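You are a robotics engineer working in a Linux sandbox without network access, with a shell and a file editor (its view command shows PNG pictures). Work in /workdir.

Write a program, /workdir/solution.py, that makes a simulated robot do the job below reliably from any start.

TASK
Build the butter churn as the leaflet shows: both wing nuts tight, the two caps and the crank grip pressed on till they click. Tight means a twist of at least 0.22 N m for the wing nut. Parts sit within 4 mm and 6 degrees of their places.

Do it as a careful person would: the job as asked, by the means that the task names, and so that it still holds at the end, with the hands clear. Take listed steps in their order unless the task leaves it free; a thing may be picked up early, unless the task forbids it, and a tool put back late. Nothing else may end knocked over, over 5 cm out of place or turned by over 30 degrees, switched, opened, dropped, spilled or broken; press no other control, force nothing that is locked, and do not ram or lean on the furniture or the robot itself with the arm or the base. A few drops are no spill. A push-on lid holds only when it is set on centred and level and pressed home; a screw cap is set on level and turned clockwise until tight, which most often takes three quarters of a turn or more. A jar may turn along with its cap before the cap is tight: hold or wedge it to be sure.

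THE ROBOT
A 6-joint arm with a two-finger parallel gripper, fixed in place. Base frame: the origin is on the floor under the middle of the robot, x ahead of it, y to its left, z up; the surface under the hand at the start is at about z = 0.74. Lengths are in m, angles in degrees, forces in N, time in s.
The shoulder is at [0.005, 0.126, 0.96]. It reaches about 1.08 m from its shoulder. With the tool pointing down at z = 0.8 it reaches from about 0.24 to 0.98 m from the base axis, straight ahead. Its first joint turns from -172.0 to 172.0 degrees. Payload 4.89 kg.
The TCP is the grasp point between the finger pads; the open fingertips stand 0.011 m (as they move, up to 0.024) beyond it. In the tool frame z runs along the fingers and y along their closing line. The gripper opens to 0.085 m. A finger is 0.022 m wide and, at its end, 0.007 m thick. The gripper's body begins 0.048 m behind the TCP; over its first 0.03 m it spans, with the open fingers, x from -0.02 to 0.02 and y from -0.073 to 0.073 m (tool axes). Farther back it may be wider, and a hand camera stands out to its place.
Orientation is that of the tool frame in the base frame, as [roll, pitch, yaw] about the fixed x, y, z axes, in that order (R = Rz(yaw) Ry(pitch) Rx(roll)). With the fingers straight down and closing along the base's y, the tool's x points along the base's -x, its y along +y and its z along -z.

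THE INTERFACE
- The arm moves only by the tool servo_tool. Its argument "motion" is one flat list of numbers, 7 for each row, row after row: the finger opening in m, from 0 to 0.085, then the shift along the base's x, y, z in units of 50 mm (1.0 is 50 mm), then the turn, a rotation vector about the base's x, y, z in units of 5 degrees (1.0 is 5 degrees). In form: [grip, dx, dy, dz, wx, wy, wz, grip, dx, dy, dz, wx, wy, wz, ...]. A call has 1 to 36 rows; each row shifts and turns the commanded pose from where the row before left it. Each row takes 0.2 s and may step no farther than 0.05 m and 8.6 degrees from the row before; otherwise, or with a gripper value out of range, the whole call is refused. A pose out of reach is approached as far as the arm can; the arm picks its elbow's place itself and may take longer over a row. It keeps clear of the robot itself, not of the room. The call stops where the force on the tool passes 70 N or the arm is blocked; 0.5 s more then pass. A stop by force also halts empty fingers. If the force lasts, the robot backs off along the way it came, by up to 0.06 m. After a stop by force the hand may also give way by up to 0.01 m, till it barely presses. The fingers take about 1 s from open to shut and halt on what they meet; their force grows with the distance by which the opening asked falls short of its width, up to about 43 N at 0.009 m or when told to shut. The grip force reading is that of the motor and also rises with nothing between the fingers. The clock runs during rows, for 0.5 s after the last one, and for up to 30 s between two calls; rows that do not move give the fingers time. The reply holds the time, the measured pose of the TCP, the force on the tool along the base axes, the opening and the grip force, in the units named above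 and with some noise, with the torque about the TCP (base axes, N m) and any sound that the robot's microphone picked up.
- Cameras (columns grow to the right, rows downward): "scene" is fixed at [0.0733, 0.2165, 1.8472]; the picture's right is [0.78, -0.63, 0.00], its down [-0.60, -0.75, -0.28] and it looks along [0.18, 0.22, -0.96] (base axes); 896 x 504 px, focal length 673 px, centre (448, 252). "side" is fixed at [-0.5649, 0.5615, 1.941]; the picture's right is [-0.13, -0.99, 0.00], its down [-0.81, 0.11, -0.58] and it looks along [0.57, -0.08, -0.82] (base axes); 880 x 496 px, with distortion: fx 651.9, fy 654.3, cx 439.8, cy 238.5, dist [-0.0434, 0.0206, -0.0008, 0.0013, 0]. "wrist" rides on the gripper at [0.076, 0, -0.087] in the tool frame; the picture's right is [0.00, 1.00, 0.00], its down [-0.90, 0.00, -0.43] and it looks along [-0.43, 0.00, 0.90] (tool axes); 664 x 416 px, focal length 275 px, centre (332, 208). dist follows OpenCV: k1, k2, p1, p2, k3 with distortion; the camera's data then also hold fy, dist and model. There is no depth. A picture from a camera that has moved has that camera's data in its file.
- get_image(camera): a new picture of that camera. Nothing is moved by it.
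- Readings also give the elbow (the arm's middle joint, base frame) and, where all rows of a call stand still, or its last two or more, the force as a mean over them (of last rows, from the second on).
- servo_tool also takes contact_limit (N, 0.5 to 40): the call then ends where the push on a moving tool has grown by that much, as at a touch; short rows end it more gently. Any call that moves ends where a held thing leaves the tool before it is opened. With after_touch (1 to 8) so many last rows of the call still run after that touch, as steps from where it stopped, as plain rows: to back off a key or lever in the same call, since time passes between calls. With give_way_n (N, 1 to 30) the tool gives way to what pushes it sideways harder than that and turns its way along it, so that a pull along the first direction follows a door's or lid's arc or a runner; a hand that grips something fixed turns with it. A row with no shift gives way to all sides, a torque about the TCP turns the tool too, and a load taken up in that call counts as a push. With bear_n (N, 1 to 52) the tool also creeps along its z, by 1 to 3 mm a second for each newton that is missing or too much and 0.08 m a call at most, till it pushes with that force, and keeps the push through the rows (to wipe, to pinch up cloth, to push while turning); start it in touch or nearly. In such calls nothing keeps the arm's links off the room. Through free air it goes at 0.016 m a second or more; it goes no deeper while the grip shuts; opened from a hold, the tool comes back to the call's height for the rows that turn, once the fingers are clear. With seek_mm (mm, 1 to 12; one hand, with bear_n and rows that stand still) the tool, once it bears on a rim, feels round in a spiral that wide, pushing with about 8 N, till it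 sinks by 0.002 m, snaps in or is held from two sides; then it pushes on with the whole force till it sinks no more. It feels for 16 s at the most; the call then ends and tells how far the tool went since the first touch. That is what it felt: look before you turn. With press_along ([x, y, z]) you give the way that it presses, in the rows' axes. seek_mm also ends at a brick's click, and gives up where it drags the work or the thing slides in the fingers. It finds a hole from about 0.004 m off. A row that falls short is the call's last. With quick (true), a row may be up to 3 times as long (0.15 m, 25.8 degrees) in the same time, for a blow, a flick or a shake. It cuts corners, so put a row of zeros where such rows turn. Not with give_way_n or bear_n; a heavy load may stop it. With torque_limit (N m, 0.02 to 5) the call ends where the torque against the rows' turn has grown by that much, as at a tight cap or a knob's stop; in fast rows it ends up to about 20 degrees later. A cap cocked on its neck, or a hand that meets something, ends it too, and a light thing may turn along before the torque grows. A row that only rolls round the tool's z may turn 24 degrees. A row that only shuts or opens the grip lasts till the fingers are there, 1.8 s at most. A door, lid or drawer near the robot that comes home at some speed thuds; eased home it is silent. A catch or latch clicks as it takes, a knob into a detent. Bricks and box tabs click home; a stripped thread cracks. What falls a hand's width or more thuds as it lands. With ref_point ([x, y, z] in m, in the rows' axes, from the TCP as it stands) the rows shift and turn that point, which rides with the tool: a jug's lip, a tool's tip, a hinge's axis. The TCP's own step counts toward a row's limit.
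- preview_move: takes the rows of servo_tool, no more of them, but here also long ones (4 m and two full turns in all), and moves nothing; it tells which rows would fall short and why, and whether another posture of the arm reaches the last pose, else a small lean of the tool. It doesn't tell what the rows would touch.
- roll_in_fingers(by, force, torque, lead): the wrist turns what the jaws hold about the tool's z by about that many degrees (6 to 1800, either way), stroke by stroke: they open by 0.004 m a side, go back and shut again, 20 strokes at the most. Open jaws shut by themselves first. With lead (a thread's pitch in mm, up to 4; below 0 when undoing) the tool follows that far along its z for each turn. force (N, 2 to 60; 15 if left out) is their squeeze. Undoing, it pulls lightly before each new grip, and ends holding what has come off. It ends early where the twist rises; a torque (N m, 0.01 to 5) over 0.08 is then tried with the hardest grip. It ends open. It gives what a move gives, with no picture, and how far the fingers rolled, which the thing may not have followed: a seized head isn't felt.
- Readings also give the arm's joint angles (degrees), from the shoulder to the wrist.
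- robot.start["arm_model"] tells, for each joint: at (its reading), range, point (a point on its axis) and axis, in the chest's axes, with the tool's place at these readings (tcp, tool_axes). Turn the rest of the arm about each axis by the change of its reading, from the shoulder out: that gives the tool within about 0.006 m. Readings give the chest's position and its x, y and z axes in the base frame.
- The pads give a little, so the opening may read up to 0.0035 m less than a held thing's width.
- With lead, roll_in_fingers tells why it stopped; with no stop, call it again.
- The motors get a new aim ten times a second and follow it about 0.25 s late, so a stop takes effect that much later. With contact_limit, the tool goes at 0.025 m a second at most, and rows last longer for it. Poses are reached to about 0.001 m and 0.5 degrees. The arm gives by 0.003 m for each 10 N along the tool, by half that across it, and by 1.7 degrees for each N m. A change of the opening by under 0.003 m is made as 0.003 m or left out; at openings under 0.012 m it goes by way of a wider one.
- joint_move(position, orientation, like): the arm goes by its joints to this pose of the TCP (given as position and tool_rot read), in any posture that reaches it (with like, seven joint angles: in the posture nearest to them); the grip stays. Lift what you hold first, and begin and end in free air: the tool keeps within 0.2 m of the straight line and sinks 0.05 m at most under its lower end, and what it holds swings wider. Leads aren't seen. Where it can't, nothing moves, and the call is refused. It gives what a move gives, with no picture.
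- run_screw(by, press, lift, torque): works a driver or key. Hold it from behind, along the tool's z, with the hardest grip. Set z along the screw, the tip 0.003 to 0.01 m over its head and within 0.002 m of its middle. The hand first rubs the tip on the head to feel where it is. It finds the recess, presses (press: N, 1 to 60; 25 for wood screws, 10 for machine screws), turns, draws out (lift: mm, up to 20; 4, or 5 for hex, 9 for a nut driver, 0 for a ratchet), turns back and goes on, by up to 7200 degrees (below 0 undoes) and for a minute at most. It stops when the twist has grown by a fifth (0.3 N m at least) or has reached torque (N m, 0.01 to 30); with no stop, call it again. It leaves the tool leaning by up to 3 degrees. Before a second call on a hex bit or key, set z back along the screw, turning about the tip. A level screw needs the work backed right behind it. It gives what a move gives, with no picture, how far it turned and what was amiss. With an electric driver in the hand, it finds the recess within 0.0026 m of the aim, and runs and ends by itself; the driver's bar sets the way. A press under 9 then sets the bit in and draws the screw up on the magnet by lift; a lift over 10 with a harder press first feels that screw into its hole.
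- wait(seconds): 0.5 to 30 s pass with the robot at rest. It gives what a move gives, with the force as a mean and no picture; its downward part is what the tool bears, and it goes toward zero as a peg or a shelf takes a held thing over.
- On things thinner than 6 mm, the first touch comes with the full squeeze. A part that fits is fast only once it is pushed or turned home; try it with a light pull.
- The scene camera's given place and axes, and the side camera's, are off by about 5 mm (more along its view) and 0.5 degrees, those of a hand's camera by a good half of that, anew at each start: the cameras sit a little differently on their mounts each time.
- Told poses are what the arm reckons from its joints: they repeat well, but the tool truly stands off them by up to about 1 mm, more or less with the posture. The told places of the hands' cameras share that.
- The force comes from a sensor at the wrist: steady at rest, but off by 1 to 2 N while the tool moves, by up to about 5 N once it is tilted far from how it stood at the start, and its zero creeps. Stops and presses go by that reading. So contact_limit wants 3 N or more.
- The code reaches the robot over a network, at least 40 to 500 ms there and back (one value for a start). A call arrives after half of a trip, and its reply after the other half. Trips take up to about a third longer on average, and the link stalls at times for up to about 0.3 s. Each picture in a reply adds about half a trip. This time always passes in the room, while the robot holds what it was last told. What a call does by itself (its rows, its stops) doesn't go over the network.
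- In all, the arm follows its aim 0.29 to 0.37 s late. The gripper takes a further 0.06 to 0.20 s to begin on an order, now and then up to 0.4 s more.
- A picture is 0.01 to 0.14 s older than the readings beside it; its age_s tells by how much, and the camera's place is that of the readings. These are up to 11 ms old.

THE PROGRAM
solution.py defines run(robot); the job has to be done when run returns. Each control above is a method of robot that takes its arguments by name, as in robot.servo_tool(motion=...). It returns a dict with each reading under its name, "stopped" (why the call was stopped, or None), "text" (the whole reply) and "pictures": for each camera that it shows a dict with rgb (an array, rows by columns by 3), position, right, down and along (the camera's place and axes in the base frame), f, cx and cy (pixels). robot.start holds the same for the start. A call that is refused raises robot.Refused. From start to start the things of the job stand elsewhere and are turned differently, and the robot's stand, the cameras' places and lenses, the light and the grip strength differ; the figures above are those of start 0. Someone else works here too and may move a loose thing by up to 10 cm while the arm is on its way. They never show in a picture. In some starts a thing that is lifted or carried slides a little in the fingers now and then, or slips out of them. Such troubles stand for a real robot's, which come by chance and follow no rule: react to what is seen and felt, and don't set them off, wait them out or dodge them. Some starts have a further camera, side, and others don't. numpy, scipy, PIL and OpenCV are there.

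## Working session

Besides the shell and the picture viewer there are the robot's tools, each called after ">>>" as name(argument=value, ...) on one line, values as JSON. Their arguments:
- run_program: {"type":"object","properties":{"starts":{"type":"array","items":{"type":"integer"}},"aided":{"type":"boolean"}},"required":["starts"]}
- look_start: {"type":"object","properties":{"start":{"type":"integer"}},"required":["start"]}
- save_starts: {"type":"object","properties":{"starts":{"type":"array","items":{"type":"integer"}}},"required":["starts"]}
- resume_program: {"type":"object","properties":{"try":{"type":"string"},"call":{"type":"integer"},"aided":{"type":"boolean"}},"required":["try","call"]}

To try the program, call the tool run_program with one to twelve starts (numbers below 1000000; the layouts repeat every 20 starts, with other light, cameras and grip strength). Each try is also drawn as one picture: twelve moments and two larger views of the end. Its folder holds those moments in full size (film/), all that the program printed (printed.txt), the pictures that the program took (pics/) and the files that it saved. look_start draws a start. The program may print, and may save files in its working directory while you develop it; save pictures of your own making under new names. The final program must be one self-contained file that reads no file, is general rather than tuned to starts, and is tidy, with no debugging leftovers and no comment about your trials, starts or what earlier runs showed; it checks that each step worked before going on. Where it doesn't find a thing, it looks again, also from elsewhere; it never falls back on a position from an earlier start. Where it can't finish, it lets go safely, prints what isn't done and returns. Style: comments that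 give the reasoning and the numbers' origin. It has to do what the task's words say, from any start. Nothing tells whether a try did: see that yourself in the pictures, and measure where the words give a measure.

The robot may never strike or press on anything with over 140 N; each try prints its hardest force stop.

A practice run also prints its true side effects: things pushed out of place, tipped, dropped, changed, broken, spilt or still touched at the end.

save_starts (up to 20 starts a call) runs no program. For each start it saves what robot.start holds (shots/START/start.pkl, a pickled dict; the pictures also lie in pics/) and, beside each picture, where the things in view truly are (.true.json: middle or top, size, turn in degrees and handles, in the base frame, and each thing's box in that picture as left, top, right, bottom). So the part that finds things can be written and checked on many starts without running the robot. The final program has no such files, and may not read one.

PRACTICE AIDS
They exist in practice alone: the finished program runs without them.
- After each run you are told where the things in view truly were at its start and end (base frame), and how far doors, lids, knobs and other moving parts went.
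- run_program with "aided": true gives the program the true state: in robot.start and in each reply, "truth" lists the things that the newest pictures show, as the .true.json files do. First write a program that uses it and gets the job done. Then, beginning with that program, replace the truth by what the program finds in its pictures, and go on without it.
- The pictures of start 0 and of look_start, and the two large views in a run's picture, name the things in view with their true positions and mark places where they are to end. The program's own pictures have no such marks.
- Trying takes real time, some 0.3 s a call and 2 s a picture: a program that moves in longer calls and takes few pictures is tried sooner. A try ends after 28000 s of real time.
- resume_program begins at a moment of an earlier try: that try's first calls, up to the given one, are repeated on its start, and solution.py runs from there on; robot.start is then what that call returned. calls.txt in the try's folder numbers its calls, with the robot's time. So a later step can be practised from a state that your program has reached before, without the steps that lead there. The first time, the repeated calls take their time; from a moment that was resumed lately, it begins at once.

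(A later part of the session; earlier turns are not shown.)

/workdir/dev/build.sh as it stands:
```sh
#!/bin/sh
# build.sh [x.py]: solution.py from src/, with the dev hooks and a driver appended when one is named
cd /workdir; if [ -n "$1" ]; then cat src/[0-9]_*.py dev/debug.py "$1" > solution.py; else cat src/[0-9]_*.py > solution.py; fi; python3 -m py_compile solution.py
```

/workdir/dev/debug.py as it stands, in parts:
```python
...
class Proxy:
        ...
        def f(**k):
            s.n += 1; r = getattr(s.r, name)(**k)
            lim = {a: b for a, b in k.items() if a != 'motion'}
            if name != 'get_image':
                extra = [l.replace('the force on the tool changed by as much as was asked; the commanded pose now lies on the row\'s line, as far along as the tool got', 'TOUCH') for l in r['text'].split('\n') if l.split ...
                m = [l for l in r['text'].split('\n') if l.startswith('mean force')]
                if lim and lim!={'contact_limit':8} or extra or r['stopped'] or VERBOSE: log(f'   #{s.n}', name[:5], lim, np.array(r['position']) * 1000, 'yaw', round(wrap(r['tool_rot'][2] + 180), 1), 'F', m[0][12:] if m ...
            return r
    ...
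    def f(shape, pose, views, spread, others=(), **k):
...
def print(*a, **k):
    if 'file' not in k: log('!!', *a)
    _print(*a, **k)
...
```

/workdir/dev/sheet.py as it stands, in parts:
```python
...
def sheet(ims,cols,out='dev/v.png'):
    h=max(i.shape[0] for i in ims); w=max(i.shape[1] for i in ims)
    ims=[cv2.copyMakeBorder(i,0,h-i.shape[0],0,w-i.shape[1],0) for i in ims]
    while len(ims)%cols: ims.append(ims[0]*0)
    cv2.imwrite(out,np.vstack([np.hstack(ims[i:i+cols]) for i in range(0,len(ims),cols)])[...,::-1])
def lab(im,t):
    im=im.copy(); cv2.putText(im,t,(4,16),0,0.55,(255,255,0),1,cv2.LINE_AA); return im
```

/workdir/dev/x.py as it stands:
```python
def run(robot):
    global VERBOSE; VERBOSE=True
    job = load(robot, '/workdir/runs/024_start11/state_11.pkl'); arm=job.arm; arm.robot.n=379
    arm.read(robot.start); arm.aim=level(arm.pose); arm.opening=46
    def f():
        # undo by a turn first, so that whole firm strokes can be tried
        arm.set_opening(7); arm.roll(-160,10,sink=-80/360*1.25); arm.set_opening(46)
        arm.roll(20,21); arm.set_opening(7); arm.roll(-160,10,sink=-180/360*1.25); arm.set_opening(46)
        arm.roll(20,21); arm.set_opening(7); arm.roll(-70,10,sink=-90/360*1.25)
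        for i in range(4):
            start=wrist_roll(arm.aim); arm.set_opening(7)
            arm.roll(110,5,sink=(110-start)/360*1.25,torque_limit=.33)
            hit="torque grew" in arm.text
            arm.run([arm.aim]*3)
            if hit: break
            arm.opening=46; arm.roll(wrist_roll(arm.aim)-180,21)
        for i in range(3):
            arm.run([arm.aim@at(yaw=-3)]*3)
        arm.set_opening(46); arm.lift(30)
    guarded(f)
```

>>> run_program(starts=[400,401,403,404,406,407,408,410,411,415,416,418])

```text
start 400: the program ran to its end; ended at 1422 s after 586 calls; force stops 0; side effects: none; picture: runs/039_start400/film.png
truly, at the start (base frame, m): churn stand middle [0.273, 0.418, 0.83], turned -34.0 degrees; rubber seat middle [0.174, 0.703, 0.754], turned -31.0 degrees; churn pot middle [0.042, 0.778, 0.796], turned -31.0 degrees; square shaft middle [0.098, 0.51, 0.83], turned -31.0 degrees; wooden dasher middle [0.035, 0.56, 0.754], turned -31.0 degrees; wooden dasher middle [0.114, 0.613, 0.754], turned -31.0 degrees; wooden spacer middle [0.359, 0.209, 0.754], turned -43.0 degrees; splash lid middle [-0.044, 0.642, 0.754], turned -31.0 degrees; churn bridge middle [0.587, 0.285, 0.777], turned -43.0 degrees; flanged bush middle [0.403, 0.256, 0.75], turned -43.0 degrees; small gear middle [0.41, 0.161, 0.756], turned -43.0 degrees; thrust washer middle [0.454, 0.209, 0.754], turned -43.0 degrees; crank wheel middle [0.519, 0.08, 0.761], turned -43.0 degrees; wing nut middle [0.458, 0.308, 0.753], turned 27.0 degrees; wing nut middle [0.51, 0.273, 0.753], turned 27.0 degrees; shaft cap middle [0.506, 0.181, 0.751], turned -43.0 degrees
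truly, at the end (base frame, m): churn stand middle [0.273, 0.417, 0.83], turned -35.0 degrees; rubber seat middle [0.273, 0.417, 0.766], turned -165.0 degrees; churn pot middle [0.273, 0.416, 0.821], turned -106.0 degrees; square shaft middle [0.274, 0.417, 0.859], turned -124.0 degrees; wooden dasher middle [0.273, 0.417, 0.845], turned -35.0 degrees; wooden dasher middle [0.274, 0.417, 0.805], turned -33.0 degrees; wooden spacer middle [0.273, 0.417, 0.825], turned -19.0 degrees; splash lid middle [0.273, 0.416, 0.878], turned -65.0 degrees; churn bridge middle [0.259, 0.396, 0.921], turned -35.0 degrees; flanged bush middle [0.274, 0.417, 0.906], turned 29.0 degrees; small gear middle [0.274, 0.417, 0.924], turned -34.0 degrees; thrust washer middle [0.244, 0.374, 0.91], turned -10.0 degrees; crank wheel middle [0.244, 0.374, 0.929], turned -34.0 degrees; wing nut middle [0.343, 0.369, 0.917], turned 134.0 degrees; wing nut middle [0.203, 0.466, 0.917], turned 133.0 degrees; shaft cap middle [0.274, 0.417, 0.944], turned -3.0 degrees
The bridge: a move was cut short (stopped in row 5: the held thing left the tool; the commanded pose is now the measured one).
The churn is built.

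start 401: the program ran to its end; ended at 1342 s after 535 calls; force stops 0; side effects: none; picture: runs/039_start401/film.png
truly, at the start (base frame, m): churn stand middle [0.343, 0.44, 0.83], turned -44.0 degrees; rubber seat middle [0.248, 0.658, 0.754], turned -42.0 degrees; churn pot middle [0.133, 0.757, 0.796], turned -42.0 degrees; square shaft middle [0.136, 0.483, 0.83], turned -42.0 degrees; wooden dasher middle [0.084, 0.544, 0.754], turned -42.0 degrees; wooden dasher middle [0.172, 0.581, 0.754], turned -42.0 degrees; wooden spacer middle [0.41, 0.19, 0.754], turned -40.0 degrees; splash lid middle [0.023, 0.641, 0.754], turned -42.0 degrees; churn bridge middle [0.74, 0.284, 0.776], turned 59.0 degrees; flanged bush middle [0.452, 0.24, 0.75], turned -40.0 degrees; small gear middle [0.464, 0.145, 0.756], turned -40.0 degrees; thrust washer middle [0.506, 0.195, 0.754], turned -40.0 degrees; crank wheel middle [0.577, 0.07, 0.761], turned -40.0 degrees; wing nut middle [0.504, 0.294, 0.753], turned 30.0 degrees; wing nut middle [0.558, 0.262, 0.753], turned 30.0 degrees; shaft cap middle [0.559, 0.17, 0.751], turned -40.0 degrees
truly, at the end (base frame, m): churn stand middle [0.343, 0.44, 0.83], turned -44.0 degrees; rubber seat middle [0.342, 0.44, 0.766], turned -142.0 degrees; churn pot middle [0.343, 0.439, 0.821], turned -126.0 degrees; square shaft middle [0.343, 0.44, 0.859], turned -133.0 degrees; wooden dasher middle [0.343, 0.44, 0.845], turned -45.0 degrees; wooden dasher middle [0.343, 0.44, 0.805], turned -43.0 degrees; wooden spacer middle [0.343, 0.44, 0.825], turned -27.0 degrees; splash lid middle [0.344, 0.439, 0.878], turned -86.0 degrees; churn bridge middle [0.326, 0.422, 0.921], turned -44.0 degrees;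 flanged bush middle [0.344, 0.44, 0.906], turned 25.0 degrees; small gear middle [0.344, 0.441, 0.924], turned -43.0 degrees; thrust washer middle [0.307, 0.403, 0.91], turned -56.0 degrees; crank wheel middle [0.307, 0.402, 0.929], turned -43.0 degrees; wing nut middle [0.281, 0.499, 0.917], turned 120.0 degrees; wing nut middle [0.404, 0.381, 0.917], turned 116.0 degrees; shaft cap middle [0.344, 0.44, 0.944], turned -9.0 degrees
The churn is built.

start 403: the program ran to its end; ended at 1409 s after 557 calls; force stops 0; side effects: none; picture: runs/039_start403/film.png
truly, at the start (base frame, m): churn stand middle [0.474, 0.486, 0.83], turned -49.0 degrees; rubber seat middle [0.397, 0.726, 0.754], turned -43.0 degrees; churn pot middle [0.254, 0.824, 0.796], turned 136.0 degrees; square shaft middle [0.281, 0.553, 0.83], turned -43.0 degrees; wooden dasher middle [0.23, 0.616, 0.754], turned -43.0 degrees; wooden dasher middle [0.319, 0.651, 0.754], turned -43.0 degrees; wooden spacer middle [0.557, 0.317, 0.754], turned -52.0 degrees; splash lid middle [0.171, 0.713, 0.754], turned -43.0 degrees; churn bridge middle [0.855, 0.362, 0.777], turned 142.0 degrees; flanged bush middle [0.609, 0.357, 0.75], turned -52.0 degrees; small gear middle [0.6, 0.262, 0.756], turned -52.0 degrees; thrust washer middle [0.652, 0.302, 0.754], turned -52.0 degrees; crank wheel middle [0.695, 0.164, 0.761], turned -52.0 degrees; wing nut middle [0.671, 0.399, 0.753], turned 18.0 degrees; wing nut middle [0.717, 0.356, 0.753], turned 18.0 degrees; shaft cap middle [0.698, 0.266, 0.751], turned -52.0 degrees
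truly, at the end (base frame, m): churn stand middle [0.474, 0.486, 0.83], turned -49.0 degrees; rubber seat middle [0.473, 0.486, 0.766], turned -149.0 degrees; churn pot middle [0.473, 0.486, 0.821], turned 62.0 degrees; square shaft middle [0.474, 0.486, 0.859], turned -49.0 degrees; wooden dasher middle [0.473, 0.486, 0.845], turned -51.0 degrees; wooden dasher middle [0.474, 0.486, 0.805], turned -50.0 degrees; wooden spacer middle [0.474, 0.486, 0.825], turned -26.0 degrees; splash lid middle [0.474, 0.486, 0.878], turned -72.0 degrees; churn bridge middle [0.455, 0.47, 0.921], turned -49.0 degrees; flanged bush middle [0.474, 0.486, 0.906], turned -118.0 degrees; small gear middle [0.474, 0.486, 0.924], turned -49.0 degrees; thrust washer middle [0.435, 0.452, 0.91], turned -38.0 degrees; crank wheel middle [0.435, 0.453, 0.929], turned -49.0 degrees; wing nut middle [0.418, 0.55, 0.917], turned 115.0 degrees; wing nut middle [0.529, 0.422, 0.917], turned 108.0 degrees; shaft cap middle [0.474, 0.486, 0.944], turned -26.0 degrees
The black cap: it has moved.
The black cap is no longer where it was.
The churn is built.

start 404: the program ran to its end; ended at 1396 s after 541 calls; force stops 0; side effects: none; picture: runs/039_start404/film.png
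truly, at the start (base frame, m): churn stand middle [0.457, 0.466, 0.83], turned -49.0 degrees; rubber seat middle [0.373, 0.73, 0.754], turned -37.0 degrees; churn pot middle [0.249, 0.818, 0.796], turned -37.0 degrees; square shaft middle [0.277, 0.546, 0.83], turned -37.0 degrees; wooden dasher middle [0.219, 0.602, 0.754], turned -37.0 degrees; wooden dasher middle [0.304, 0.647, 0.754], turned -37.0 degrees; wooden spacer middle [0.548, 0.235, 0.754], turned -45.0 degrees; splash lid middle [0.15, 0.693, 0.754], turned -37.0 degrees; churn bridge middle [0.779, 0.303, 0.777], turned -45.0 degrees; flanged bush middle [0.594, 0.281, 0.75], turned -45.0 degrees; small gear middle [0.598, 0.186, 0.756], turned -45.0 degrees; thrust washer middle [0.644, 0.232, 0.754], turned -45.0 degrees; crank wheel middle [0.703, 0.101, 0.761], turned -45.0 degrees; wing nut middle [0.651, 0.331, 0.753], turned 25.0 degrees; wing nut middle [0.702, 0.294, 0.753], turned 25.0 degrees; shaft cap middle [0.695, 0.202, 0.751], turned -45.0 degrees
truly, at the end (base frame, m): churn stand middle [0.456, 0.465, 0.83], turned -49.0 degrees; rubber seat middle [0.457, 0.465, 0.766], turned -142.0 degrees; churn pot middle [0.456, 0.465, 0.821], turned -111.0 degrees; square shaft middle [0.456, 0.466, 0.859], turned -139.0 degrees; wooden dasher middle [0.456, 0.466, 0.845], turned -49.0 degrees; wooden dasher middle [0.456, 0.465, 0.805], turned -50.0 degrees; wooden spacer middle [0.457, 0.466, 0.825], turned -13.0 degrees; splash lid middle [0.457, 0.465, 0.878], turned -71.0 degrees; churn bridge middle [0.438, 0.45, 0.921], turned -49.0 degrees; flanged bush middle [0.457, 0.466, 0.906], turned 11.0 degrees; small gear middle [0.456, 0.467, 0.924], turned -49.0 degrees; thrust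 washer middle [0.417, 0.432, 0.91], turned -30.0 degrees; crank wheel middle [0.417, 0.432, 0.929], turned -47.0 degrees; wing nut middle [0.512, 0.402, 0.917], turned 109.0 degrees; wing nut middle [0.4, 0.529, 0.917], turned 120.0 degrees; shaft cap middle [0.456, 0.466, 0.944], turned -20.0 degrees
The churn is built.

start 406: the program ran to its end; ended at 1231 s after 543 calls; force stops 0; side effects: none; picture: runs/039_start406/film.png
truly, at the start (base frame, m): churn stand middle [0.448, 0.403, 0.83], turned -49.0 degrees; rubber seat middle [0.356, 0.617, 0.754], turned -45.0 degrees; churn pot middle [0.258, 0.728, 0.796], turned -9.0 degrees; square shaft middle [0.235, 0.448, 0.83], turned -45.0 degrees; wooden dasher middle [0.186, 0.511, 0.754], turned -45.0 degrees; wooden dasher middle [0.276, 0.544, 0.754], turned -45.0 degrees; wooden spacer middle [0.546, 0.161, 0.754], turned -39.0 degrees; splash lid middle [0.129, 0.61, 0.754], turned -45.0 degrees; churn bridge middle [0.769, 0.251, 0.777], turned -39.0 degrees; flanged bush middle [0.587, 0.211, 0.75], turned -39.0 degrees; small gear middle [0.6, 0.116, 0.756], turned -39.0 degrees; thrust washer middle [0.641, 0.167, 0.754], turned -39.0 degrees; crank wheel middle [0.714, 0.042, 0.761], turned -39.0 degrees; wing nut middle [0.639, 0.266, 0.753], turned 31.0 degrees; wing nut middle [0.693, 0.234, 0.753], turned 31.0 degrees; shaft cap middle [0.695, 0.142, 0.751], turned -39.0 degrees
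truly, at the end (base frame, m): churn stand middle [0.448, 0.403, 0.83], turned -49.0 degrees; rubber seat middle [0.447, 0.403, 0.766], turned -150.0 degrees; churn pot middle [0.447, 0.402, 0.821], turned -83.0 degrees; square shaft middle [0.447, 0.402, 0.859], turned -140.0 degrees; wooden dasher middle [0.447, 0.402, 0.845], turned -50.0 degrees; wooden dasher middle [0.447, 0.402, 0.805], turned -50.0 degrees; wooden spacer middle [0.448, 0.402, 0.825], turned -33.0 degrees; splash lid middle [0.448, 0.402, 0.878], turned -79.0 degrees; churn bridge middle [0.429, 0.386, 0.921], turned -49.0 degrees; flanged bush middle [0.448, 0.403, 0.906], turned 20.0 degrees; small gear middle [0.447, 0.403, 0.924], turned -50.0 degrees; thrust washer middle [0.408, 0.368, 0.91], turned -62.0 degrees; crank wheel middle [0.408, 0.369, 0.929], turned -49.0 degrees; wing nut middle [0.503, 0.338, 0.917], turned 117.0 degrees; wing nut middle [0.392, 0.467, 0.917], turned 111.0 degrees; shaft cap middle [0.448, 0.402, 0.944], turned -14.0 degrees
The churn is built.

start 407: the program ran to its end; ended at 1121 s after 466 calls; force stops 0; side effects: none; picture: runs/039_start407/film.png
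truly, at the start (base frame, m): churn stand middle [0.263, 0.489, 0.83], turned -50.0 degrees; rubber seat middle [0.188, 0.774, 0.754], turned -36.0 degrees; churn pot middle [0.062, 0.86, 0.796], turned -36.0 degrees; square shaft middle [0.096, 0.588, 0.83], turned -36.0 degrees; wooden dasher middle [0.037, 0.643, 0.754], turned -36.0 degrees; wooden dasher middle [0.12, 0.69, 0.754], turned -36.0 degrees; wooden spacer middle [0.323, 0.282, 0.754], turned -48.0 degrees; splash lid middle [-0.034, 0.732, 0.754], turned -36.0 degrees; churn bridge middle [0.577, 0.429, 0.777], turned 150.0 degrees; flanged bush middle [0.371, 0.325, 0.75], turned -48.0 degrees; small gear middle [0.369, 0.23, 0.756], turned -48.0 degrees; thrust washer middle [0.418, 0.273, 0.754], turned -48.0 degrees; crank wheel middle [0.47, 0.139, 0.761], turned -48.0 degrees; wing nut middle [0.431, 0.371, 0.753], turned 22.0 degrees; wing nut middle [0.479, 0.331, 0.753], turned 22.0 degrees; shaft cap middle [0.467, 0.24, 0.751], turned -48.0 degrees
truly, at the end (base frame, m): churn stand middle [0.259, 0.49, 0.83], turned -50.0 degrees; rubber seat middle [0.26, 0.49, 0.766], turned -156.0 degrees; churn pot middle [0.259, 0.49, 0.821], turned -126.0 degrees; square shaft middle [0.259, 0.491, 0.859], turned -139.0 degrees; wooden dasher middle [0.259, 0.491, 0.845], turned -49.0 degrees; wooden dasher middle [0.259, 0.491, 0.805], turned -49.0 degrees; wooden spacer middle [0.259, 0.492, 0.825], turned -53.0 degrees; splash lid middle [0.258, 0.491, 0.878], turned -87.0 degrees; churn bridge middle [0.24, 0.475, 0.921], turned -50.0 degrees; flanged bush middle [0.259, 0.492, 0.906], turned -108.0 degrees; small gear middle [0.369, 0.23, 0.756], turned -48.0 degrees; thrust washer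 middle [0.219, 0.458, 0.91], turned -41.0 degrees; crank wheel middle [0.47, 0.139, 0.761], turned -48.0 degrees; wing nut middle [0.314, 0.425, 0.917], turned 113.0 degrees; wing nut middle [0.205, 0.556, 0.917], turned 129.0 degrees; shaft cap middle [0.467, 0.24, 0.751], turned -48.0 degrees
The wing nut: it has not taken its thread.
The wing nut: a move was cut short (stopped in row 6: the held thing left the tool; the commanded pose is now the measured one).
The wing nut: a move was cut short (stopped in row 6: the held thing left the tool; the commanded pose is now the measured one).
The wing nut: a move was cut short (stopped in row 6: the held thing left the tool; the commanded pose is now the measured one).
The wing nut: a move was cut short (stopped in row 6: the held thing left the tool; the commanded pose is now the measured one).
The wing nut: a move was cut short (stopped in row 6: the held thing left the tool; the commanded pose is now the measured one).
Given up: the wing nut could not be built in. Not built in: wing nut, small gear, crank wheel, black cap, yellow cap, crank grip.

start 408: the program ran to its end; ended at 1454 s after 542 calls; force stops 0; side effects: none; picture: runs/039_start408/film.png
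truly, at the start (base frame, m): churn stand middle [0.278, 0.528, 0.83], turned -50.0 degrees; rubber seat middle [0.214, 0.759, 0.754], turned -45.0 degrees; churn pot middle [0.095, 0.878, 0.796], turned 180.0 degrees; square shaft middle [0.094, 0.589, 0.83], turned -45.0 degrees; wooden dasher middle [0.045, 0.653, 0.754], turned -45.0 degrees; wooden dasher middle [0.134, 0.686, 0.754], turned -45.0 degrees; wooden spacer middle [0.395, 0.275, 0.754], turned -38.0 degrees; splash lid middle [-0.012, 0.752, 0.754], turned -45.0 degrees; churn bridge middle [0.657, 0.428, 0.777], turned 122.0 degrees; flanged bush middle [0.434, 0.326, 0.75], turned -38.0 degrees; small gear middle [0.45, 0.232, 0.756], turned -38.0 degrees; thrust washer middle [0.49, 0.284, 0.754], turned -38.0 degrees; crank wheel middle [0.566, 0.161, 0.761], turned -38.0 degrees; wing nut middle [0.484, 0.383, 0.753], turned 32.0 degrees; wing nut middle [0.539, 0.353, 0.753], turned 32.0 degrees; shaft cap middle [0.544, 0.261, 0.751], turned -38.0 degrees
truly, at the end (base frame, m): churn stand middle [0.278, 0.528, 0.83], turned -50.0 degrees; rubber seat middle [0.277, 0.527, 0.766], turned -165.0 degrees; churn pot middle [0.278, 0.527, 0.821], turned 89.0 degrees; square shaft middle [0.277, 0.527, 0.859], turned -50.0 degrees; wooden dasher middle [0.277, 0.527, 0.845], turned -53.0 degrees; wooden dasher middle [0.277, 0.527, 0.805], turned -53.0 degrees; wooden spacer middle [0.277, 0.527, 0.825], turned -26.0 degrees; splash lid middle [0.278, 0.527, 0.878], turned -95.0 degrees; churn bridge middle [0.258, 0.511, 0.921], turned -50.0 degrees; flanged bush middle [0.278, 0.528, 0.906], turned 21.0 degrees; small gear middle [0.278, 0.528, 0.924], turned -50.0 degrees; thrust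 washer middle [0.237, 0.493, 0.91], turned -28.0 degrees; crank wheel middle [0.238, 0.494, 0.929], turned -50.0 degrees; wing nut middle [0.223, 0.593, 0.917], turned 115.0 degrees; wing nut middle [0.332, 0.463, 0.917], turned -65.0 degrees; shaft cap middle [0.277, 0.528, 0.944], turned -27.0 degrees
The churn is built.

start 410: the program ran to its end; ended at 1382 s after 567 calls; force stops 0; side effects: none; picture: runs/039_start410/film.png
truly, at the start (base frame, m): churn stand middle [0.407, 0.358, 0.83], turned -35.0 degrees; rubber seat middle [0.32, 0.582, 0.754], turned -45.0 degrees; churn pot middle [0.209, 0.686, 0.796], turned -45.0 degrees; square shaft middle [0.2, 0.412, 0.83], turned -45.0 degrees; wooden dasher middle [0.151, 0.476, 0.754], turned -45.0 degrees; wooden dasher middle [0.24, 0.509, 0.754], turned -45.0 degrees; wooden spacer middle [0.489, 0.112, 0.754], turned -40.0 degrees; splash lid middle [0.094, 0.575, 0.754], turned -45.0 degrees; churn bridge middle [0.781, 0.21, 0.777], turned 142.0 degrees; flanged bush middle [0.531, 0.161, 0.75], turned -40.0 degrees; small gear middle [0.543, 0.066, 0.756], turned -40.0 degrees; thrust washer middle [0.585, 0.116, 0.754], turned -40.0 degrees; crank wheel middle [0.655, -0.01, 0.761], turned -40.0 degrees; wing nut middle [0.584, 0.215, 0.753], turned 30.0 degrees; wing nut middle [0.637, 0.183, 0.753], turned 30.0 degrees; shaft cap middle [0.638, 0.09, 0.751], turned -40.0 degrees
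truly, at the end (base frame, m): churn stand middle [0.407, 0.359, 0.83], turned -35.0 degrees; rubber seat middle [0.406, 0.358, 0.766], turned -136.0 degrees; churn pot middle [0.407, 0.358, 0.821], turned -104.0 degrees; square shaft middle [0.407, 0.358, 0.859], turned -125.0 degrees; wooden dasher middle [0.407, 0.358, 0.845], turned -35.0 degrees; wooden dasher middle [0.407, 0.358, 0.805], turned -35.0 degrees; wooden spacer middle [0.407, 0.358, 0.825], turned -7.0 degrees; splash lid middle [0.408, 0.358, 0.878], turned -65.0 degrees; churn bridge middle [0.393, 0.338, 0.921], turned -35.0 degrees; flanged bush middle [0.408, 0.358, 0.906], turned 32.0 degrees; small gear middle [0.408, 0.359, 0.924], turned -36.0 degrees; thrust washer middle [0.378, 0.316, 0.91], turned -56.0 degrees; crank wheel middle [0.378, 0.316, 0.929], turned -34.0 degrees; wing nut middle [0.337, 0.407, 0.917], turned -66.0 degrees; wing nut middle [0.477, 0.31, 0.917], turned 129.0 degrees; shaft cap middle [0.408, 0.358, 0.944], turned 0.0 degrees
The dasher is no longer where it was.
The churn is built.

start 411: the program ran to its end; ended at 212 s after 76 calls; force stops 0; side effects: none; picture: runs/039_start411/film.png
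truly, at the start (base frame, m): churn stand middle [0.457, 0.49, 0.83], turned -41.0 degrees; rubber seat middle [0.375, 0.728, 0.754], turned -40.0 degrees; churn pot middle [0.256, 0.823, 0.796], turned -40.0 degrees; square shaft middle [0.269, 0.549, 0.83], turned -40.0 degrees; wooden dasher middle [0.215, 0.609, 0.754], turned -40.0 degrees; wooden dasher middle [0.301, 0.649, 0.754], turned -40.0 degrees; wooden spacer middle [0.486, 0.245, 0.754], turned -47.0 degrees; splash lid middle [0.15, 0.703, 0.754], turned -40.0 degrees; churn bridge middle [0.807, 0.338, 0.774], turned 177.0 degrees; flanged bush middle [0.534, 0.29, 0.75], turned -47.0 degrees; small gear middle [0.534, 0.194, 0.756], turned -47.0 degrees; thrust washer middle [0.582, 0.239, 0.754], turned -47.0 degrees; crank wheel middle [0.638, 0.106, 0.761], turned -47.0 degrees; wing nut middle [0.592, 0.338, 0.753], turned 23.0 degrees; wing nut middle [0.642, 0.299, 0.753], turned 23.0 degrees; shaft cap middle [0.632, 0.208, 0.751], turned -47.0 degrees
truly, at the end (base frame, m): churn stand middle [0.457, 0.49, 0.83], turned -41.0 degrees; rubber seat middle [0.383, 0.728, 0.754], turned -41.0 degrees; churn pot middle [0.256, 0.823, 0.796], turned -40.0 degrees; square shaft middle [0.269, 0.549, 0.83], turned -40.0 degrees; wooden dasher middle [0.215, 0.609, 0.754], turned -40.0 degrees; wooden dasher middle [0.301, 0.649, 0.754], turned -40.0 degrees; wooden spacer middle [0.486, 0.245, 0.754], turned -47.0 degrees; splash lid middle [0.15, 0.703, 0.754], turned -40.0 degrees; churn bridge middle [0.807, 0.338, 0.774], turned 177.0 degrees; flanged bush middle [0.534, 0.29, 0.75], turned -47.0 degrees; small gear middle [0.534, 0.194, 0.756], turned -47.0 degrees; thrust washer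 middle [0.582, 0.239, 0.754], turned -47.0 degrees; crank wheel middle [0.638, 0.106, 0.761], turned -47.0 degrees; wing nut middle [0.592, 0.338, 0.753], turned 23.0 degrees; wing nut middle [0.642, 0.299, 0.753], turned 23.0 degrees; shaft cap middle [0.632, 0.208, 0.751], turned -47.0 degrees
The rubber seat: a move was cut short (stopped in row 6: the held thing left the tool; the commanded pose is now the measured one).
The rubber seat: it has moved.
The rubber seat: it has moved.
The rubber seat: it has moved.
The rubber seat: it has moved.
The rubber seat: it has moved.
Given up: the rubber seat could not be built in. Not built in: rubber seat, pot, shaft, dasher, spacer, dasher, splash lid, bridge, thrust washer, flanged bush, wing nut, wing nut, small gear, crank wheel, black cap, yellow cap, crank grip.

start 415: the program ran to its end; ended at 1203 s after 548 calls; force stops 0; side effects: none; picture: runs/039_start415/film.png
truly, at the start (base frame, m): churn stand middle [0.356, 0.588, 0.83], turned -35.0 degrees; rubber seat middle [0.285, 0.833, 0.754], turned -43.0 degrees; churn pot middle [0.183, 0.947, 0.796], turned 85.0 degrees; square shaft middle [0.17, 0.66, 0.83], turned -43.0 degrees; wooden dasher middle [0.119, 0.722, 0.754], turned -43.0 degrees; wooden dasher middle [0.207, 0.758, 0.754], turned -43.0 degrees; wooden spacer middle [0.431, 0.389, 0.754], turned -45.0 degrees; splash lid middle [0.059, 0.82, 0.754], turned -43.0 degrees; churn bridge middle [0.76, 0.454, 0.777], turned -141.0 degrees; flanged bush middle [0.477, 0.434, 0.75], turned -45.0 degrees; small gear middle [0.48, 0.339, 0.756], turned -45.0 degrees; thrust washer middle [0.526, 0.385, 0.754], turned -45.0 degrees; crank wheel middle [0.585,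 0.253, 0.761], turned -45.0 degrees; wing nut middle [0.534, 0.483, 0.753], turned 25.0 degrees; wing nut middle [0.584, 0.446, 0.753], turned 25.0 degrees; shaft cap middle [0.577, 0.354, 0.751], turned -45.0 degrees
truly, at the end (base frame, m): churn stand middle [0.356, 0.588, 0.83], turned -35.0 degrees; rubber seat middle [0.355, 0.587, 0.766], turned -133.0 degrees; churn pot middle [0.356, 0.587, 0.821], turned 70.0 degrees; square shaft middle [0.356, 0.586, 0.859], turned -125.0 degrees; wooden dasher middle [0.356, 0.587, 0.805], turned -34.0 degrees; wooden dasher middle [0.356, 0.586, 0.845], turned -35.0 degrees; wooden spacer middle [0.356, 0.587, 0.825], turned -38.0 degrees; splash lid middle [0.357, 0.587, 0.878], turned -72.0 degrees; churn bridge middle [0.342, 0.566, 0.921], turned -35.0 degrees; flanged bush middle [0.356, 0.587, 0.906], turned 10.0 degrees; small gear middle [0.356, 0.587, 0.924], turned -35.0 degrees; thrust washer middle [0.326, 0.544, 0.91], turned -15.0 degrees; crank wheel middle [0.326, 0.544, 0.929], turned -35.0 degrees; wing nut middle [0.426, 0.539, 0.917], turned 125.0 degrees; wing nut middle [0.286, 0.636, 0.917], turned 130.0 degrees; shaft cap middle [0.356, 0.587, 0.944], turned -19.0 degrees
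The churn is built.

start 416: the program ran to its end; ended at 1332 s after 585 calls; force stops 0; side effects: none; picture: runs/039_start416/film.png
truly, at the start (base frame, m): churn stand middle [0.363, 0.368, 0.83], turned -57.0 degrees; rubber seat middle [0.245, 0.58, 0.754], turned -42.0 degrees; churn pot middle [0.147, 0.692, 0.796], turned -15.0 degrees; square shaft middle [0.133, 0.406, 0.83], turned -42.0 degrees; wooden dasher middle [0.08, 0.467, 0.754], turned -42.0 degrees; wooden dasher middle [0.169, 0.504, 0.754], turned -42.0 degrees; wooden spacer middle [0.426, 0.143, 0.754], turned -47.0 degrees; splash lid middle [0.019, 0.563, 0.754], turned -42.0 degrees; churn bridge middle [0.66, 0.202, 0.777], turned -47.0 degrees; flanged bush middle [0.474, 0.187, 0.75], turned -47.0 degrees; small gear middle [0.473, 0.092, 0.756], turned -47.0 degrees; thrust washer middle [0.521, 0.136, 0.754], turned -47.0 degrees; crank wheel middle [0.576, 0.002, 0.761], turned -47.0 degrees; wing nut middle [0.532, 0.234, 0.753], turned 23.0 degrees; wing nut middle [0.582, 0.195, 0.753], turned 23.0 degrees; shaft cap middle [0.571, 0.104, 0.751], turned -47.0 degrees
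truly, at the end (base frame, m): churn stand middle [0.363, 0.368, 0.83], turned -57.0 degrees; rubber seat middle [0.363, 0.368, 0.766], turned -156.0 degrees; churn pot middle [0.363, 0.368, 0.821], turned -114.0 degrees; square shaft middle [0.363, 0.368, 0.859], turned -147.0 degrees; wooden dasher middle [0.363, 0.368, 0.805], turned -56.0 degrees; wooden dasher middle [0.364, 0.368, 0.845], turned -57.0 degrees; wooden spacer middle [0.364, 0.369, 0.825], turned -12.0 degrees; splash lid middle [0.363, 0.368, 0.878], turned -100.0 degrees; churn bridge middle [0.342, 0.355, 0.921], turned -57.0 degrees; flanged bush middle [0.364, 0.369, 0.906], turned 16.0 degrees; small gear middle [0.364, 0.369, 0.924], turned -57.0 degrees; thrust washer middle [0.319, 0.341, 0.91], turned -79.0 degrees; crank wheel middle [0.319, 0.341, 0.929], turned -58.0 degrees; wing nut middle [0.409, 0.296, 0.917], turned 97.0 degrees; wing nut middle [0.317, 0.439, 0.917], turned 110.0 degrees; shaft cap middle [0.364, 0.368, 0.944], turned -31.0 degrees
The bridge: a move was cut short (stopped in row 7: the held thing left the tool; the commanded pose is now the measured one).
The bridge: it won't go onto its seat.
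The churn is built.

start 418: the program ran to its end; ended at 1221 s after 548 calls; force stops 0; side effects: none; picture: runs/039_start418/film.png
truly, at the start (base frame, m): churn stand middle [0.338, 0.557, 0.83], turned -56.0 degrees; rubber seat middle [0.218, 0.779, 0.754], turned -40.0 degrees; churn pot middle [0.099, 0.873, 0.796], turned -40.0 degrees; square shaft middle [0.114, 0.6, 0.83], turned -40.0 degrees; wooden dasher middle [0.059, 0.659, 0.754], turned -40.0 degrees; wooden dasher middle [0.145, 0.7, 0.754], turned -40.0 degrees; wooden spacer middle [0.383, 0.337, 0.754], turned -53.0 degrees; splash lid middle [-0.006, 0.752, 0.754], turned -40.0 degrees; churn bridge middle [0.741, 0.337, 0.776], turned 39.0 degrees; flanged bush middle [0.435, 0.376, 0.75], turned -53.0 degrees; small gear middle [0.426, 0.281, 0.756], turned -53.0 degrees; thrust washer middle [0.477, 0.321, 0.754], turned -53.0 degrees; crank wheel middle [0.519, 0.183, 0.761], turned -53.0 degrees; wing nut middle [0.498, 0.418, 0.753], turned 17.0 degrees; wing nut middle [0.543, 0.375, 0.753], turned 17.0 degrees; shaft cap middle [0.524, 0.284, 0.751], turned -53.0 degrees
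truly, at the end (base frame, m): churn stand middle [0.337, 0.557, 0.83], turned -56.0 degrees; rubber seat middle [0.337, 0.557, 0.766], turned -167.0 degrees; churn pot middle [0.337, 0.556, 0.821], turned -136.0 degrees; square shaft middle [0.337, 0.557, 0.859], turned -147.0 degrees; wooden dasher middle [0.338, 0.557, 0.845], turned -59.0 degrees; wooden dasher middle [0.337, 0.557, 0.805], turned -57.0 degrees; wooden spacer middle [0.337, 0.557, 0.825], turned -82.0 degrees; splash lid middle [0.337, 0.557, 0.878], turned -96.0 degrees; churn bridge middle [0.317, 0.544, 0.921], turned -56.0 degrees; flanged bush middle [0.337, 0.558, 0.906], turned -125.0 degrees; small gear middle [0.337, 0.558, 0.924], turned -56.0 degrees; thrust washer middle [0.294, 0.529, 0.91], turned -47.0 degrees; crank wheel middle [0.294, 0.529, 0.929], turned -57.0 degrees; wing nut middle [0.385, 0.486, 0.917], turned 107.0 degrees; wing nut middle [0.29, 0.628, 0.917], turned 108.0 degrees; shaft cap middle [0.337, 0.558, 0.944], turned -45.0 degrees
The churn is built.
```

```bash
cd /workdir/runs; ls 039_start411 039_start411/pics | head -70; cut -c1-220 039_start411/calls.txt | sed -n '22,76p'
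```

```text
039_start411:
calls.txt
film
film.png
pics
printed.txt
solution.py

039_start411/pics:
000_scene.json
000_scene.png
000_side.json
000_side.png
000_wrist.json
000_wrist.png
004_wrist.json
004_wrist.png
006_wrist.json
006_wrist.png
009_wrist.json
009_wrist.png
011_wrist.json
011_wrist.png
014_wrist.json
014_wrist.png
016_wrist.json
016_wrist.png
019_wrist.json
019_wrist.png
021_wrist.json
021_wrist.png
024_wrist.json
024_wrist.png
026_wrist.json
026_wrist.png
029_wrist.json
029_wrist.png
033_wrist.json
033_wrist.png
039_wrist.json
039_wrist.png
047_wrist.json
047_wrist.png
051_wrist.json
051_wrist.png
057_wrist.json
057_wrist.png
061_wrist.json
061_wrist.png
067_wrist.json
067_wrist.png
071_wrist.json
071_wrist.png
077_wrist.json
077_wrist.png
081_wrist.json
081_wrist.png
087_wrist.json
087_wrist.png
091_wrist.json
091_wrist.png
22 78.8 s servo_tool
23 79.0 s get_image
24 83.0 s servo_tool
25 88.5 s servo_tool
26 88.7 s get_image
27 90.4 s servo_tool
28 92.5 s servo_tool
29 94.6 s servo_tool
30 97.0 s servo_tool
31 97.2 s get_image
32 99.4 s servo_tool
33 100.7 s servo_tool
34 102.6 s servo_tool
35 104.1 s servo_tool
36 108.3 s servo_tool
37 108.8 s get_image
38 114.0 s servo_tool
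39 119.5 s servo_tool
40 119.7 s get_image
41 121.2 s servo_tool
42 122.7 s servo_tool
43 125.5 s servo_tool
44 130.2 s servo_tool
45 130.4 s get_image
46 133.8 s servo_tool
47 139.3 s servo_tool
48 139.5 s get_image
49 141.0 s servo_tool
50 142.5 s servo_tool
51 145.4 s servo_tool
52 148.2 s servo_tool
53 148.4 s get_image
54 153.7 s servo_tool
55 159.3 s servo_tool
56 159.5 s get_image
57 161.1 s servo_tool
58 162.5 s servo_tool
59 165.4 s servo_tool
60 170.1 s servo_tool
61 170.2 s get_image
62 175.4 s servo_tool
63 181.1 s servo_tool
64 181.3 s get_image
65 182.8 s servo_tool
66 184.3 s servo_tool
67 187.4 s servo_tool
68 191.8 s servo_tool
69 192.0 s get_image
70 197.3 s servo_tool
71 203.0 s servo_tool
72 203.1 s get_image
73 204.7 s servo_tool
74 206.1 s servo_tool
75 209.2 s servo_tool
76 211.7 s servo_tool
```

```bash
cd /workdir/runs; cut -c1-200 039_start407/calls.txt | sed -n '345,425p'
```

```text
345 825.2 s servo_tool
346 827.5 s servo_tool
347 827.7 s get_image
348 835.5 s servo_tool
349 835.7 s get_image
350 838.4 s servo_tool
351 840.7 s servo_tool
352 841.1 s get_image
353 843.2 s servo_tool
354 844.9 s servo_tool
355 847.1 s servo_tool
356 848.3 s servo_tool
357 853.4 s servo_tool
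358 855.5 s servo_tool
359 857.5 s servo_tool
360 865.6 s servo_tool
361 867.5 s servo_tool
362 870.4 s servo_tool
363 871.9 s servo_tool
364 873.9 s servo_tool
365 878.6 s servo_tool
366 882.5 s servo_tool
367 884.8 s servo_tool
368 889.7 s servo_tool
369 893.6 s servo_tool
370 895.6 s servo_tool
371 900.5 s servo_tool
372 904.4 s servo_tool
373 906.5 s servo_tool
374 911.3 s servo_tool
375 915.0 s servo_tool
376 917.2 s servo_tool
377 922.3 s servo_tool
378 926.1 s servo_tool
379 928.2 s servo_tool
380 933.1 s servo_tool
381 937.0 s servo_tool
382 939.1 s servo_tool
383 944.0 s servo_tool
384 947.6 s servo_tool
385 950.0 s servo_tool
386 954.9 s servo_tool
387 958.6 s servo_tool
388 960.7 s servo_tool
389 965.6 s servo_tool
390 969.5 s servo_tool
391 971.5 s servo_tool
392 976.4 s servo_tool
393 980.3 s servo_tool
394 982.4 s servo_tool
395 988.2 s servo_tool
396 992.6 s servo_tool
397 994.7 s servo_tool
398 996.6 s servo_tool
399 998.3 s servo_tool
400 1000.3 s servo_tool
401 1002.2 s servo_tool
402 1003.5 s servo_tool
403 1004.9 s servo_tool
404 1007.0 s servo_tool
405 1008.9 s servo_tool
406 1009.2 s get_image
407 1015.3 s servo_tool
408 1016.8 s servo_tool
409 1017.0 s get_image
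410 1018.7 s servo_tool
411 1021.6 s servo_tool
412 1023.7 s servo_tool
413 1025.3 s servo_tool
414 1026.6 s servo_tool
415 1028.8 s servo_tool
416 1030.6 s servo_tool
417 1032.5 s servo_tool
418 1032.7 s get_image
419 1035.5 s servo_tool
420 1037.4 s servo_tool
421 1037.7 s get_image
422 1039.3 s servo_tool
423 1042.2 s servo_tool
424 1044.3 s servo_tool
425 1046.0 s servo_tool
```

```bash
cd /workdir/dev; cat sheet.py | head -20; cat > pp.py <<'E'
"""pp.py RUN n,n,.. [cols]: the run's own pictures"""
import sys,glob,numpy as np; from PIL import Image; from sheet import sheet,lab
run=glob.glob(f'/workdir/runs/{sys.argv[1]}*')[0]; fs=sorted(glob.glob(run+'/pics/*wrist.png'))
if len(sys.argv)<3: print([f.split('/')[-1][:3] for f in fs]); sys.exit()
sheet([lab(np.array(Image.open(f'{run}/pics/{int(n):03d}_wrist.png').convert('RGB')),n) for n in sys.argv[2].split(',')],2,'/workdir/dev/v.png')
E
python3 pp.py 039_start411 29,33,47,51; python3 pp.py 039_start407; ./build.sh dev/full.py
```

```text
import pickle,cv2,numpy as np,sys
def sheet(ims,cols,out='dev/v.png'):
    h=max(i.shape[0] for i in ims); w=max(i.shape[1] for i in ims)
    ims=[cv2.copyMakeBorder(i,0,h-i.shape[0],0,w-i.shape[1],0) for i in ims]
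    while len(ims)%cols: ims.append(ims[0]*0)
    cv2.imwrite(out,np.vstack([np.hstack(ims[i:i+cols]) for i in range(0,len(ims),cols)])[...,::-1])
def lab(im,t):
    im=im.copy(); cv2.putText(im,t,(4,16),0,0.55,(255,255,0),1,cv2.LINE_AA); return im
['000', '004', '006', '009', '011', '014', '016', '019', '021', '024', '026', '029', '031', '038', '041', '046', '053', '056', '059', '061', '067', '070', '075', '081', '083', '086', '088', '094', '097', '101', '106', '109', '111', '115', '120', '123', '125', '127', '136', '138', '141', '144', '150', '152', '154', '156', '165', '167', '170', '172', '177', '179', '182', '184', '193', '195', '197', '199', '205', '207', '209', '211', '218', '220', '222', '224', '230', '233', '235', '242', '244', '246', '249', '255', '257', '259', '266', '268', '270', '274', '280', '282', '284', '301', '303', '305', '309', '317', '319', '322', '381', '383', '385', '387', '392', '394', '397', '455', '458', '467', '470', '480', '484', '493', '496', '506', '509']
```

View /workdir/dev/v.png

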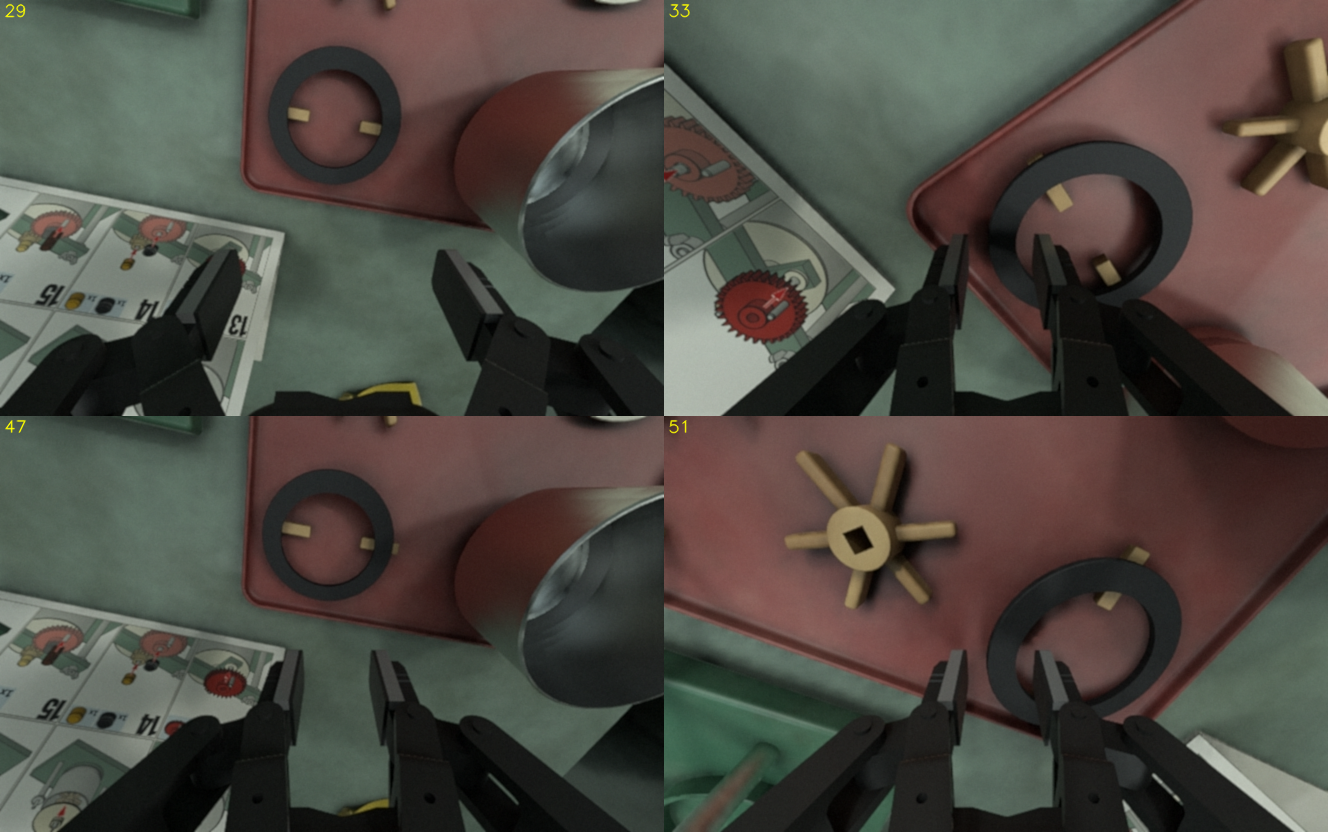

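>>> run_program(starts=[411,407])

```text
start 411: the program ran to its end; ended at 940 s after 415 calls; force stops 0; side effects: none; picture: runs/040_start411/film.png
truly, at the start (base frame, m): churn stand middle [0.457, 0.49, 0.83], turned -41.0 degrees; rubber seat middle [0.375, 0.728, 0.754], turned -40.0 degrees; churn pot middle [0.256, 0.823, 0.796], turned -40.0 degrees; square shaft middle [0.269, 0.549, 0.83], turned -40.0 degrees; wooden dasher middle [0.215, 0.609, 0.754], turned -40.0 degrees; wooden dasher middle [0.301, 0.649, 0.754], turned -40.0 degrees; wooden spacer middle [0.486, 0.245, 0.754], turned -47.0 degrees; splash lid middle [0.15, 0.703, 0.754], turned -40.0 degrees; churn bridge middle [0.807, 0.338, 0.774], turned 177.0 degrees; flanged bush middle [0.534, 0.29, 0.75], turned -47.0 degrees; small gear middle [0.534, 0.194, 0.756], turned -47.0 degrees; thrust washer middle [0.582, 0.239, 0.754], turned -47.0 degrees; crank wheel middle [0.638, 0.106, 0.761], turned -47.0 degrees; wing nut middle [0.592, 0.338, 0.753], turned 23.0 degrees; wing nut middle [0.642, 0.299, 0.753], turned 23.0 degrees; shaft cap middle [0.632, 0.208, 0.751], turned -47.0 degrees
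truly, at the end (base frame, m): churn stand middle [0.476, 0.472, 0.83], turned -42.0 degrees; rubber seat middle [0.476, 0.472, 0.766], turned 177.0 degrees; churn pot middle [0.476, 0.472, 0.821], turned -108.0 degrees; square shaft middle [0.476, 0.472, 0.859], turned -133.0 degrees; wooden dasher middle [0.476, 0.472, 0.845], turned -43.0 degrees; wooden dasher middle [0.476, 0.472, 0.805], turned -43.0 degrees; wooden spacer middle [0.477, 0.472, 0.825], turned -7.0 degrees; splash lid middle [0.477, 0.471, 0.878], turned -63.0 degrees; churn bridge middle [0.459, 0.455, 0.921], turned -42.0 degrees; flanged bush middle [0.476, 0.473, 0.906], turned 6.0 degrees; small gear middle [0.534, 0.194, 0.756], turned -47.0 degrees; thrust washer middle [0.441, 0.434, 0.91], turned -46.0 degrees; crank wheel middle [0.638, 0.106, 0.761], turned -47.0 degrees; wing nut middle [0.592, 0.338, 0.753], turned 23.0 degrees; wing nut middle [0.54, 0.416, 0.917], turned 123.0 degrees; shaft cap middle [0.632, 0.208, 0.751], turned -47.0 degrees
The dasher: it has moved.
The dasher is no longer where it was.
The wing nut: it has not taken its thread.
The wing nut: a move was cut short (stopped in row 7: the held thing left the tool; the commanded pose is now the measured one).
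The wing nut: a move was cut short (stopped in row 7: the held thing left the tool; the commanded pose is now the measured one).
The wing nut: a move was cut short (stopped in row 6: the held thing left the tool; the commanded pose is now the measured one).
The wing nut: a move was cut short (stopped in row 6: the held thing left the tool; the commanded pose is now the measured one).
The wing nut: a move was cut short (stopped in row 7: the held thing left the tool; the commanded pose is now the measured one).
Given up: the wing nut could not be built in. Not built in: wing nut, wing nut, small gear, crank wheel, black cap, yellow cap, crank grip.

start 407: the program ran to its end; ended at 1264 s after 535 calls; force stops 0; side effects: none; picture: runs/040_start407/film.png
truly, at the start (base frame, m): churn stand middle [0.263, 0.489, 0.83], turned -50.0 degrees; rubber seat middle [0.188, 0.774, 0.754], turned -36.0 degrees; churn pot middle [0.062, 0.86, 0.796], turned -36.0 degrees; square shaft middle [0.096, 0.588, 0.83], turned -36.0 degrees; wooden dasher middle [0.037, 0.643, 0.754], turned -36.0 degrees; wooden dasher middle [0.12, 0.69, 0.754], turned -36.0 degrees; wooden spacer middle [0.323, 0.282, 0.754], turned -48.0 degrees; splash lid middle [-0.034, 0.732, 0.754], turned -36.0 degrees; churn bridge middle [0.577, 0.429, 0.777], turned 150.0 degrees; flanged bush middle [0.371, 0.325, 0.75], turned -48.0 degrees; small gear middle [0.369, 0.23, 0.756], turned -48.0 degrees; thrust washer middle [0.418, 0.273, 0.754], turned -48.0 degrees; crank wheel middle [0.47, 0.139, 0.761], turned -48.0 degrees; wing nut middle [0.431, 0.371, 0.753], turned 22.0 degrees; wing nut middle [0.479, 0.331, 0.753], turned 22.0 degrees; shaft cap middle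 [0.467, 0.24, 0.751], turned -48.0 degrees
truly, at the end (base frame, m): churn stand middle [0.263, 0.489, 0.83], turned -50.0 degrees; rubber seat middle [0.262, 0.489, 0.766], turned -157.0 degrees; churn pot middle [0.263, 0.488, 0.821], turned -126.0 degrees; square shaft middle [0.263, 0.488, 0.859], turned -142.0 degrees; wooden dasher middle [0.263, 0.488, 0.845], turned -51.0 degrees; wooden dasher middle [0.263, 0.488, 0.805], turned -51.0 degrees; wooden spacer middle [0.263, 0.488, 0.825], turned -56.0 degrees; splash lid middle [0.264, 0.488, 0.878], turned -86.0 degrees; churn bridge middle [0.244, 0.473, 0.921], turned -50.0 degrees; flanged bush middle [0.263, 0.489, 0.906], turned -115.0 degrees; small gear middle [0.263, 0.489, 0.924], turned -52.0 degrees; thrust washer middle [0.223, 0.455, 0.91], turned -37.0 degrees; crank wheel middle [0.223, 0.455, 0.929], turned -50.0 degrees; wing nut middle [0.317, 0.423, 0.917], turned 114.0 degrees; wing nut middle [0.209, 0.554, 0.917], turned 117.0 degrees; shaft cap middle [0.263, 0.488, 0.944], turned -38.0 degrees
The churn is built.
```

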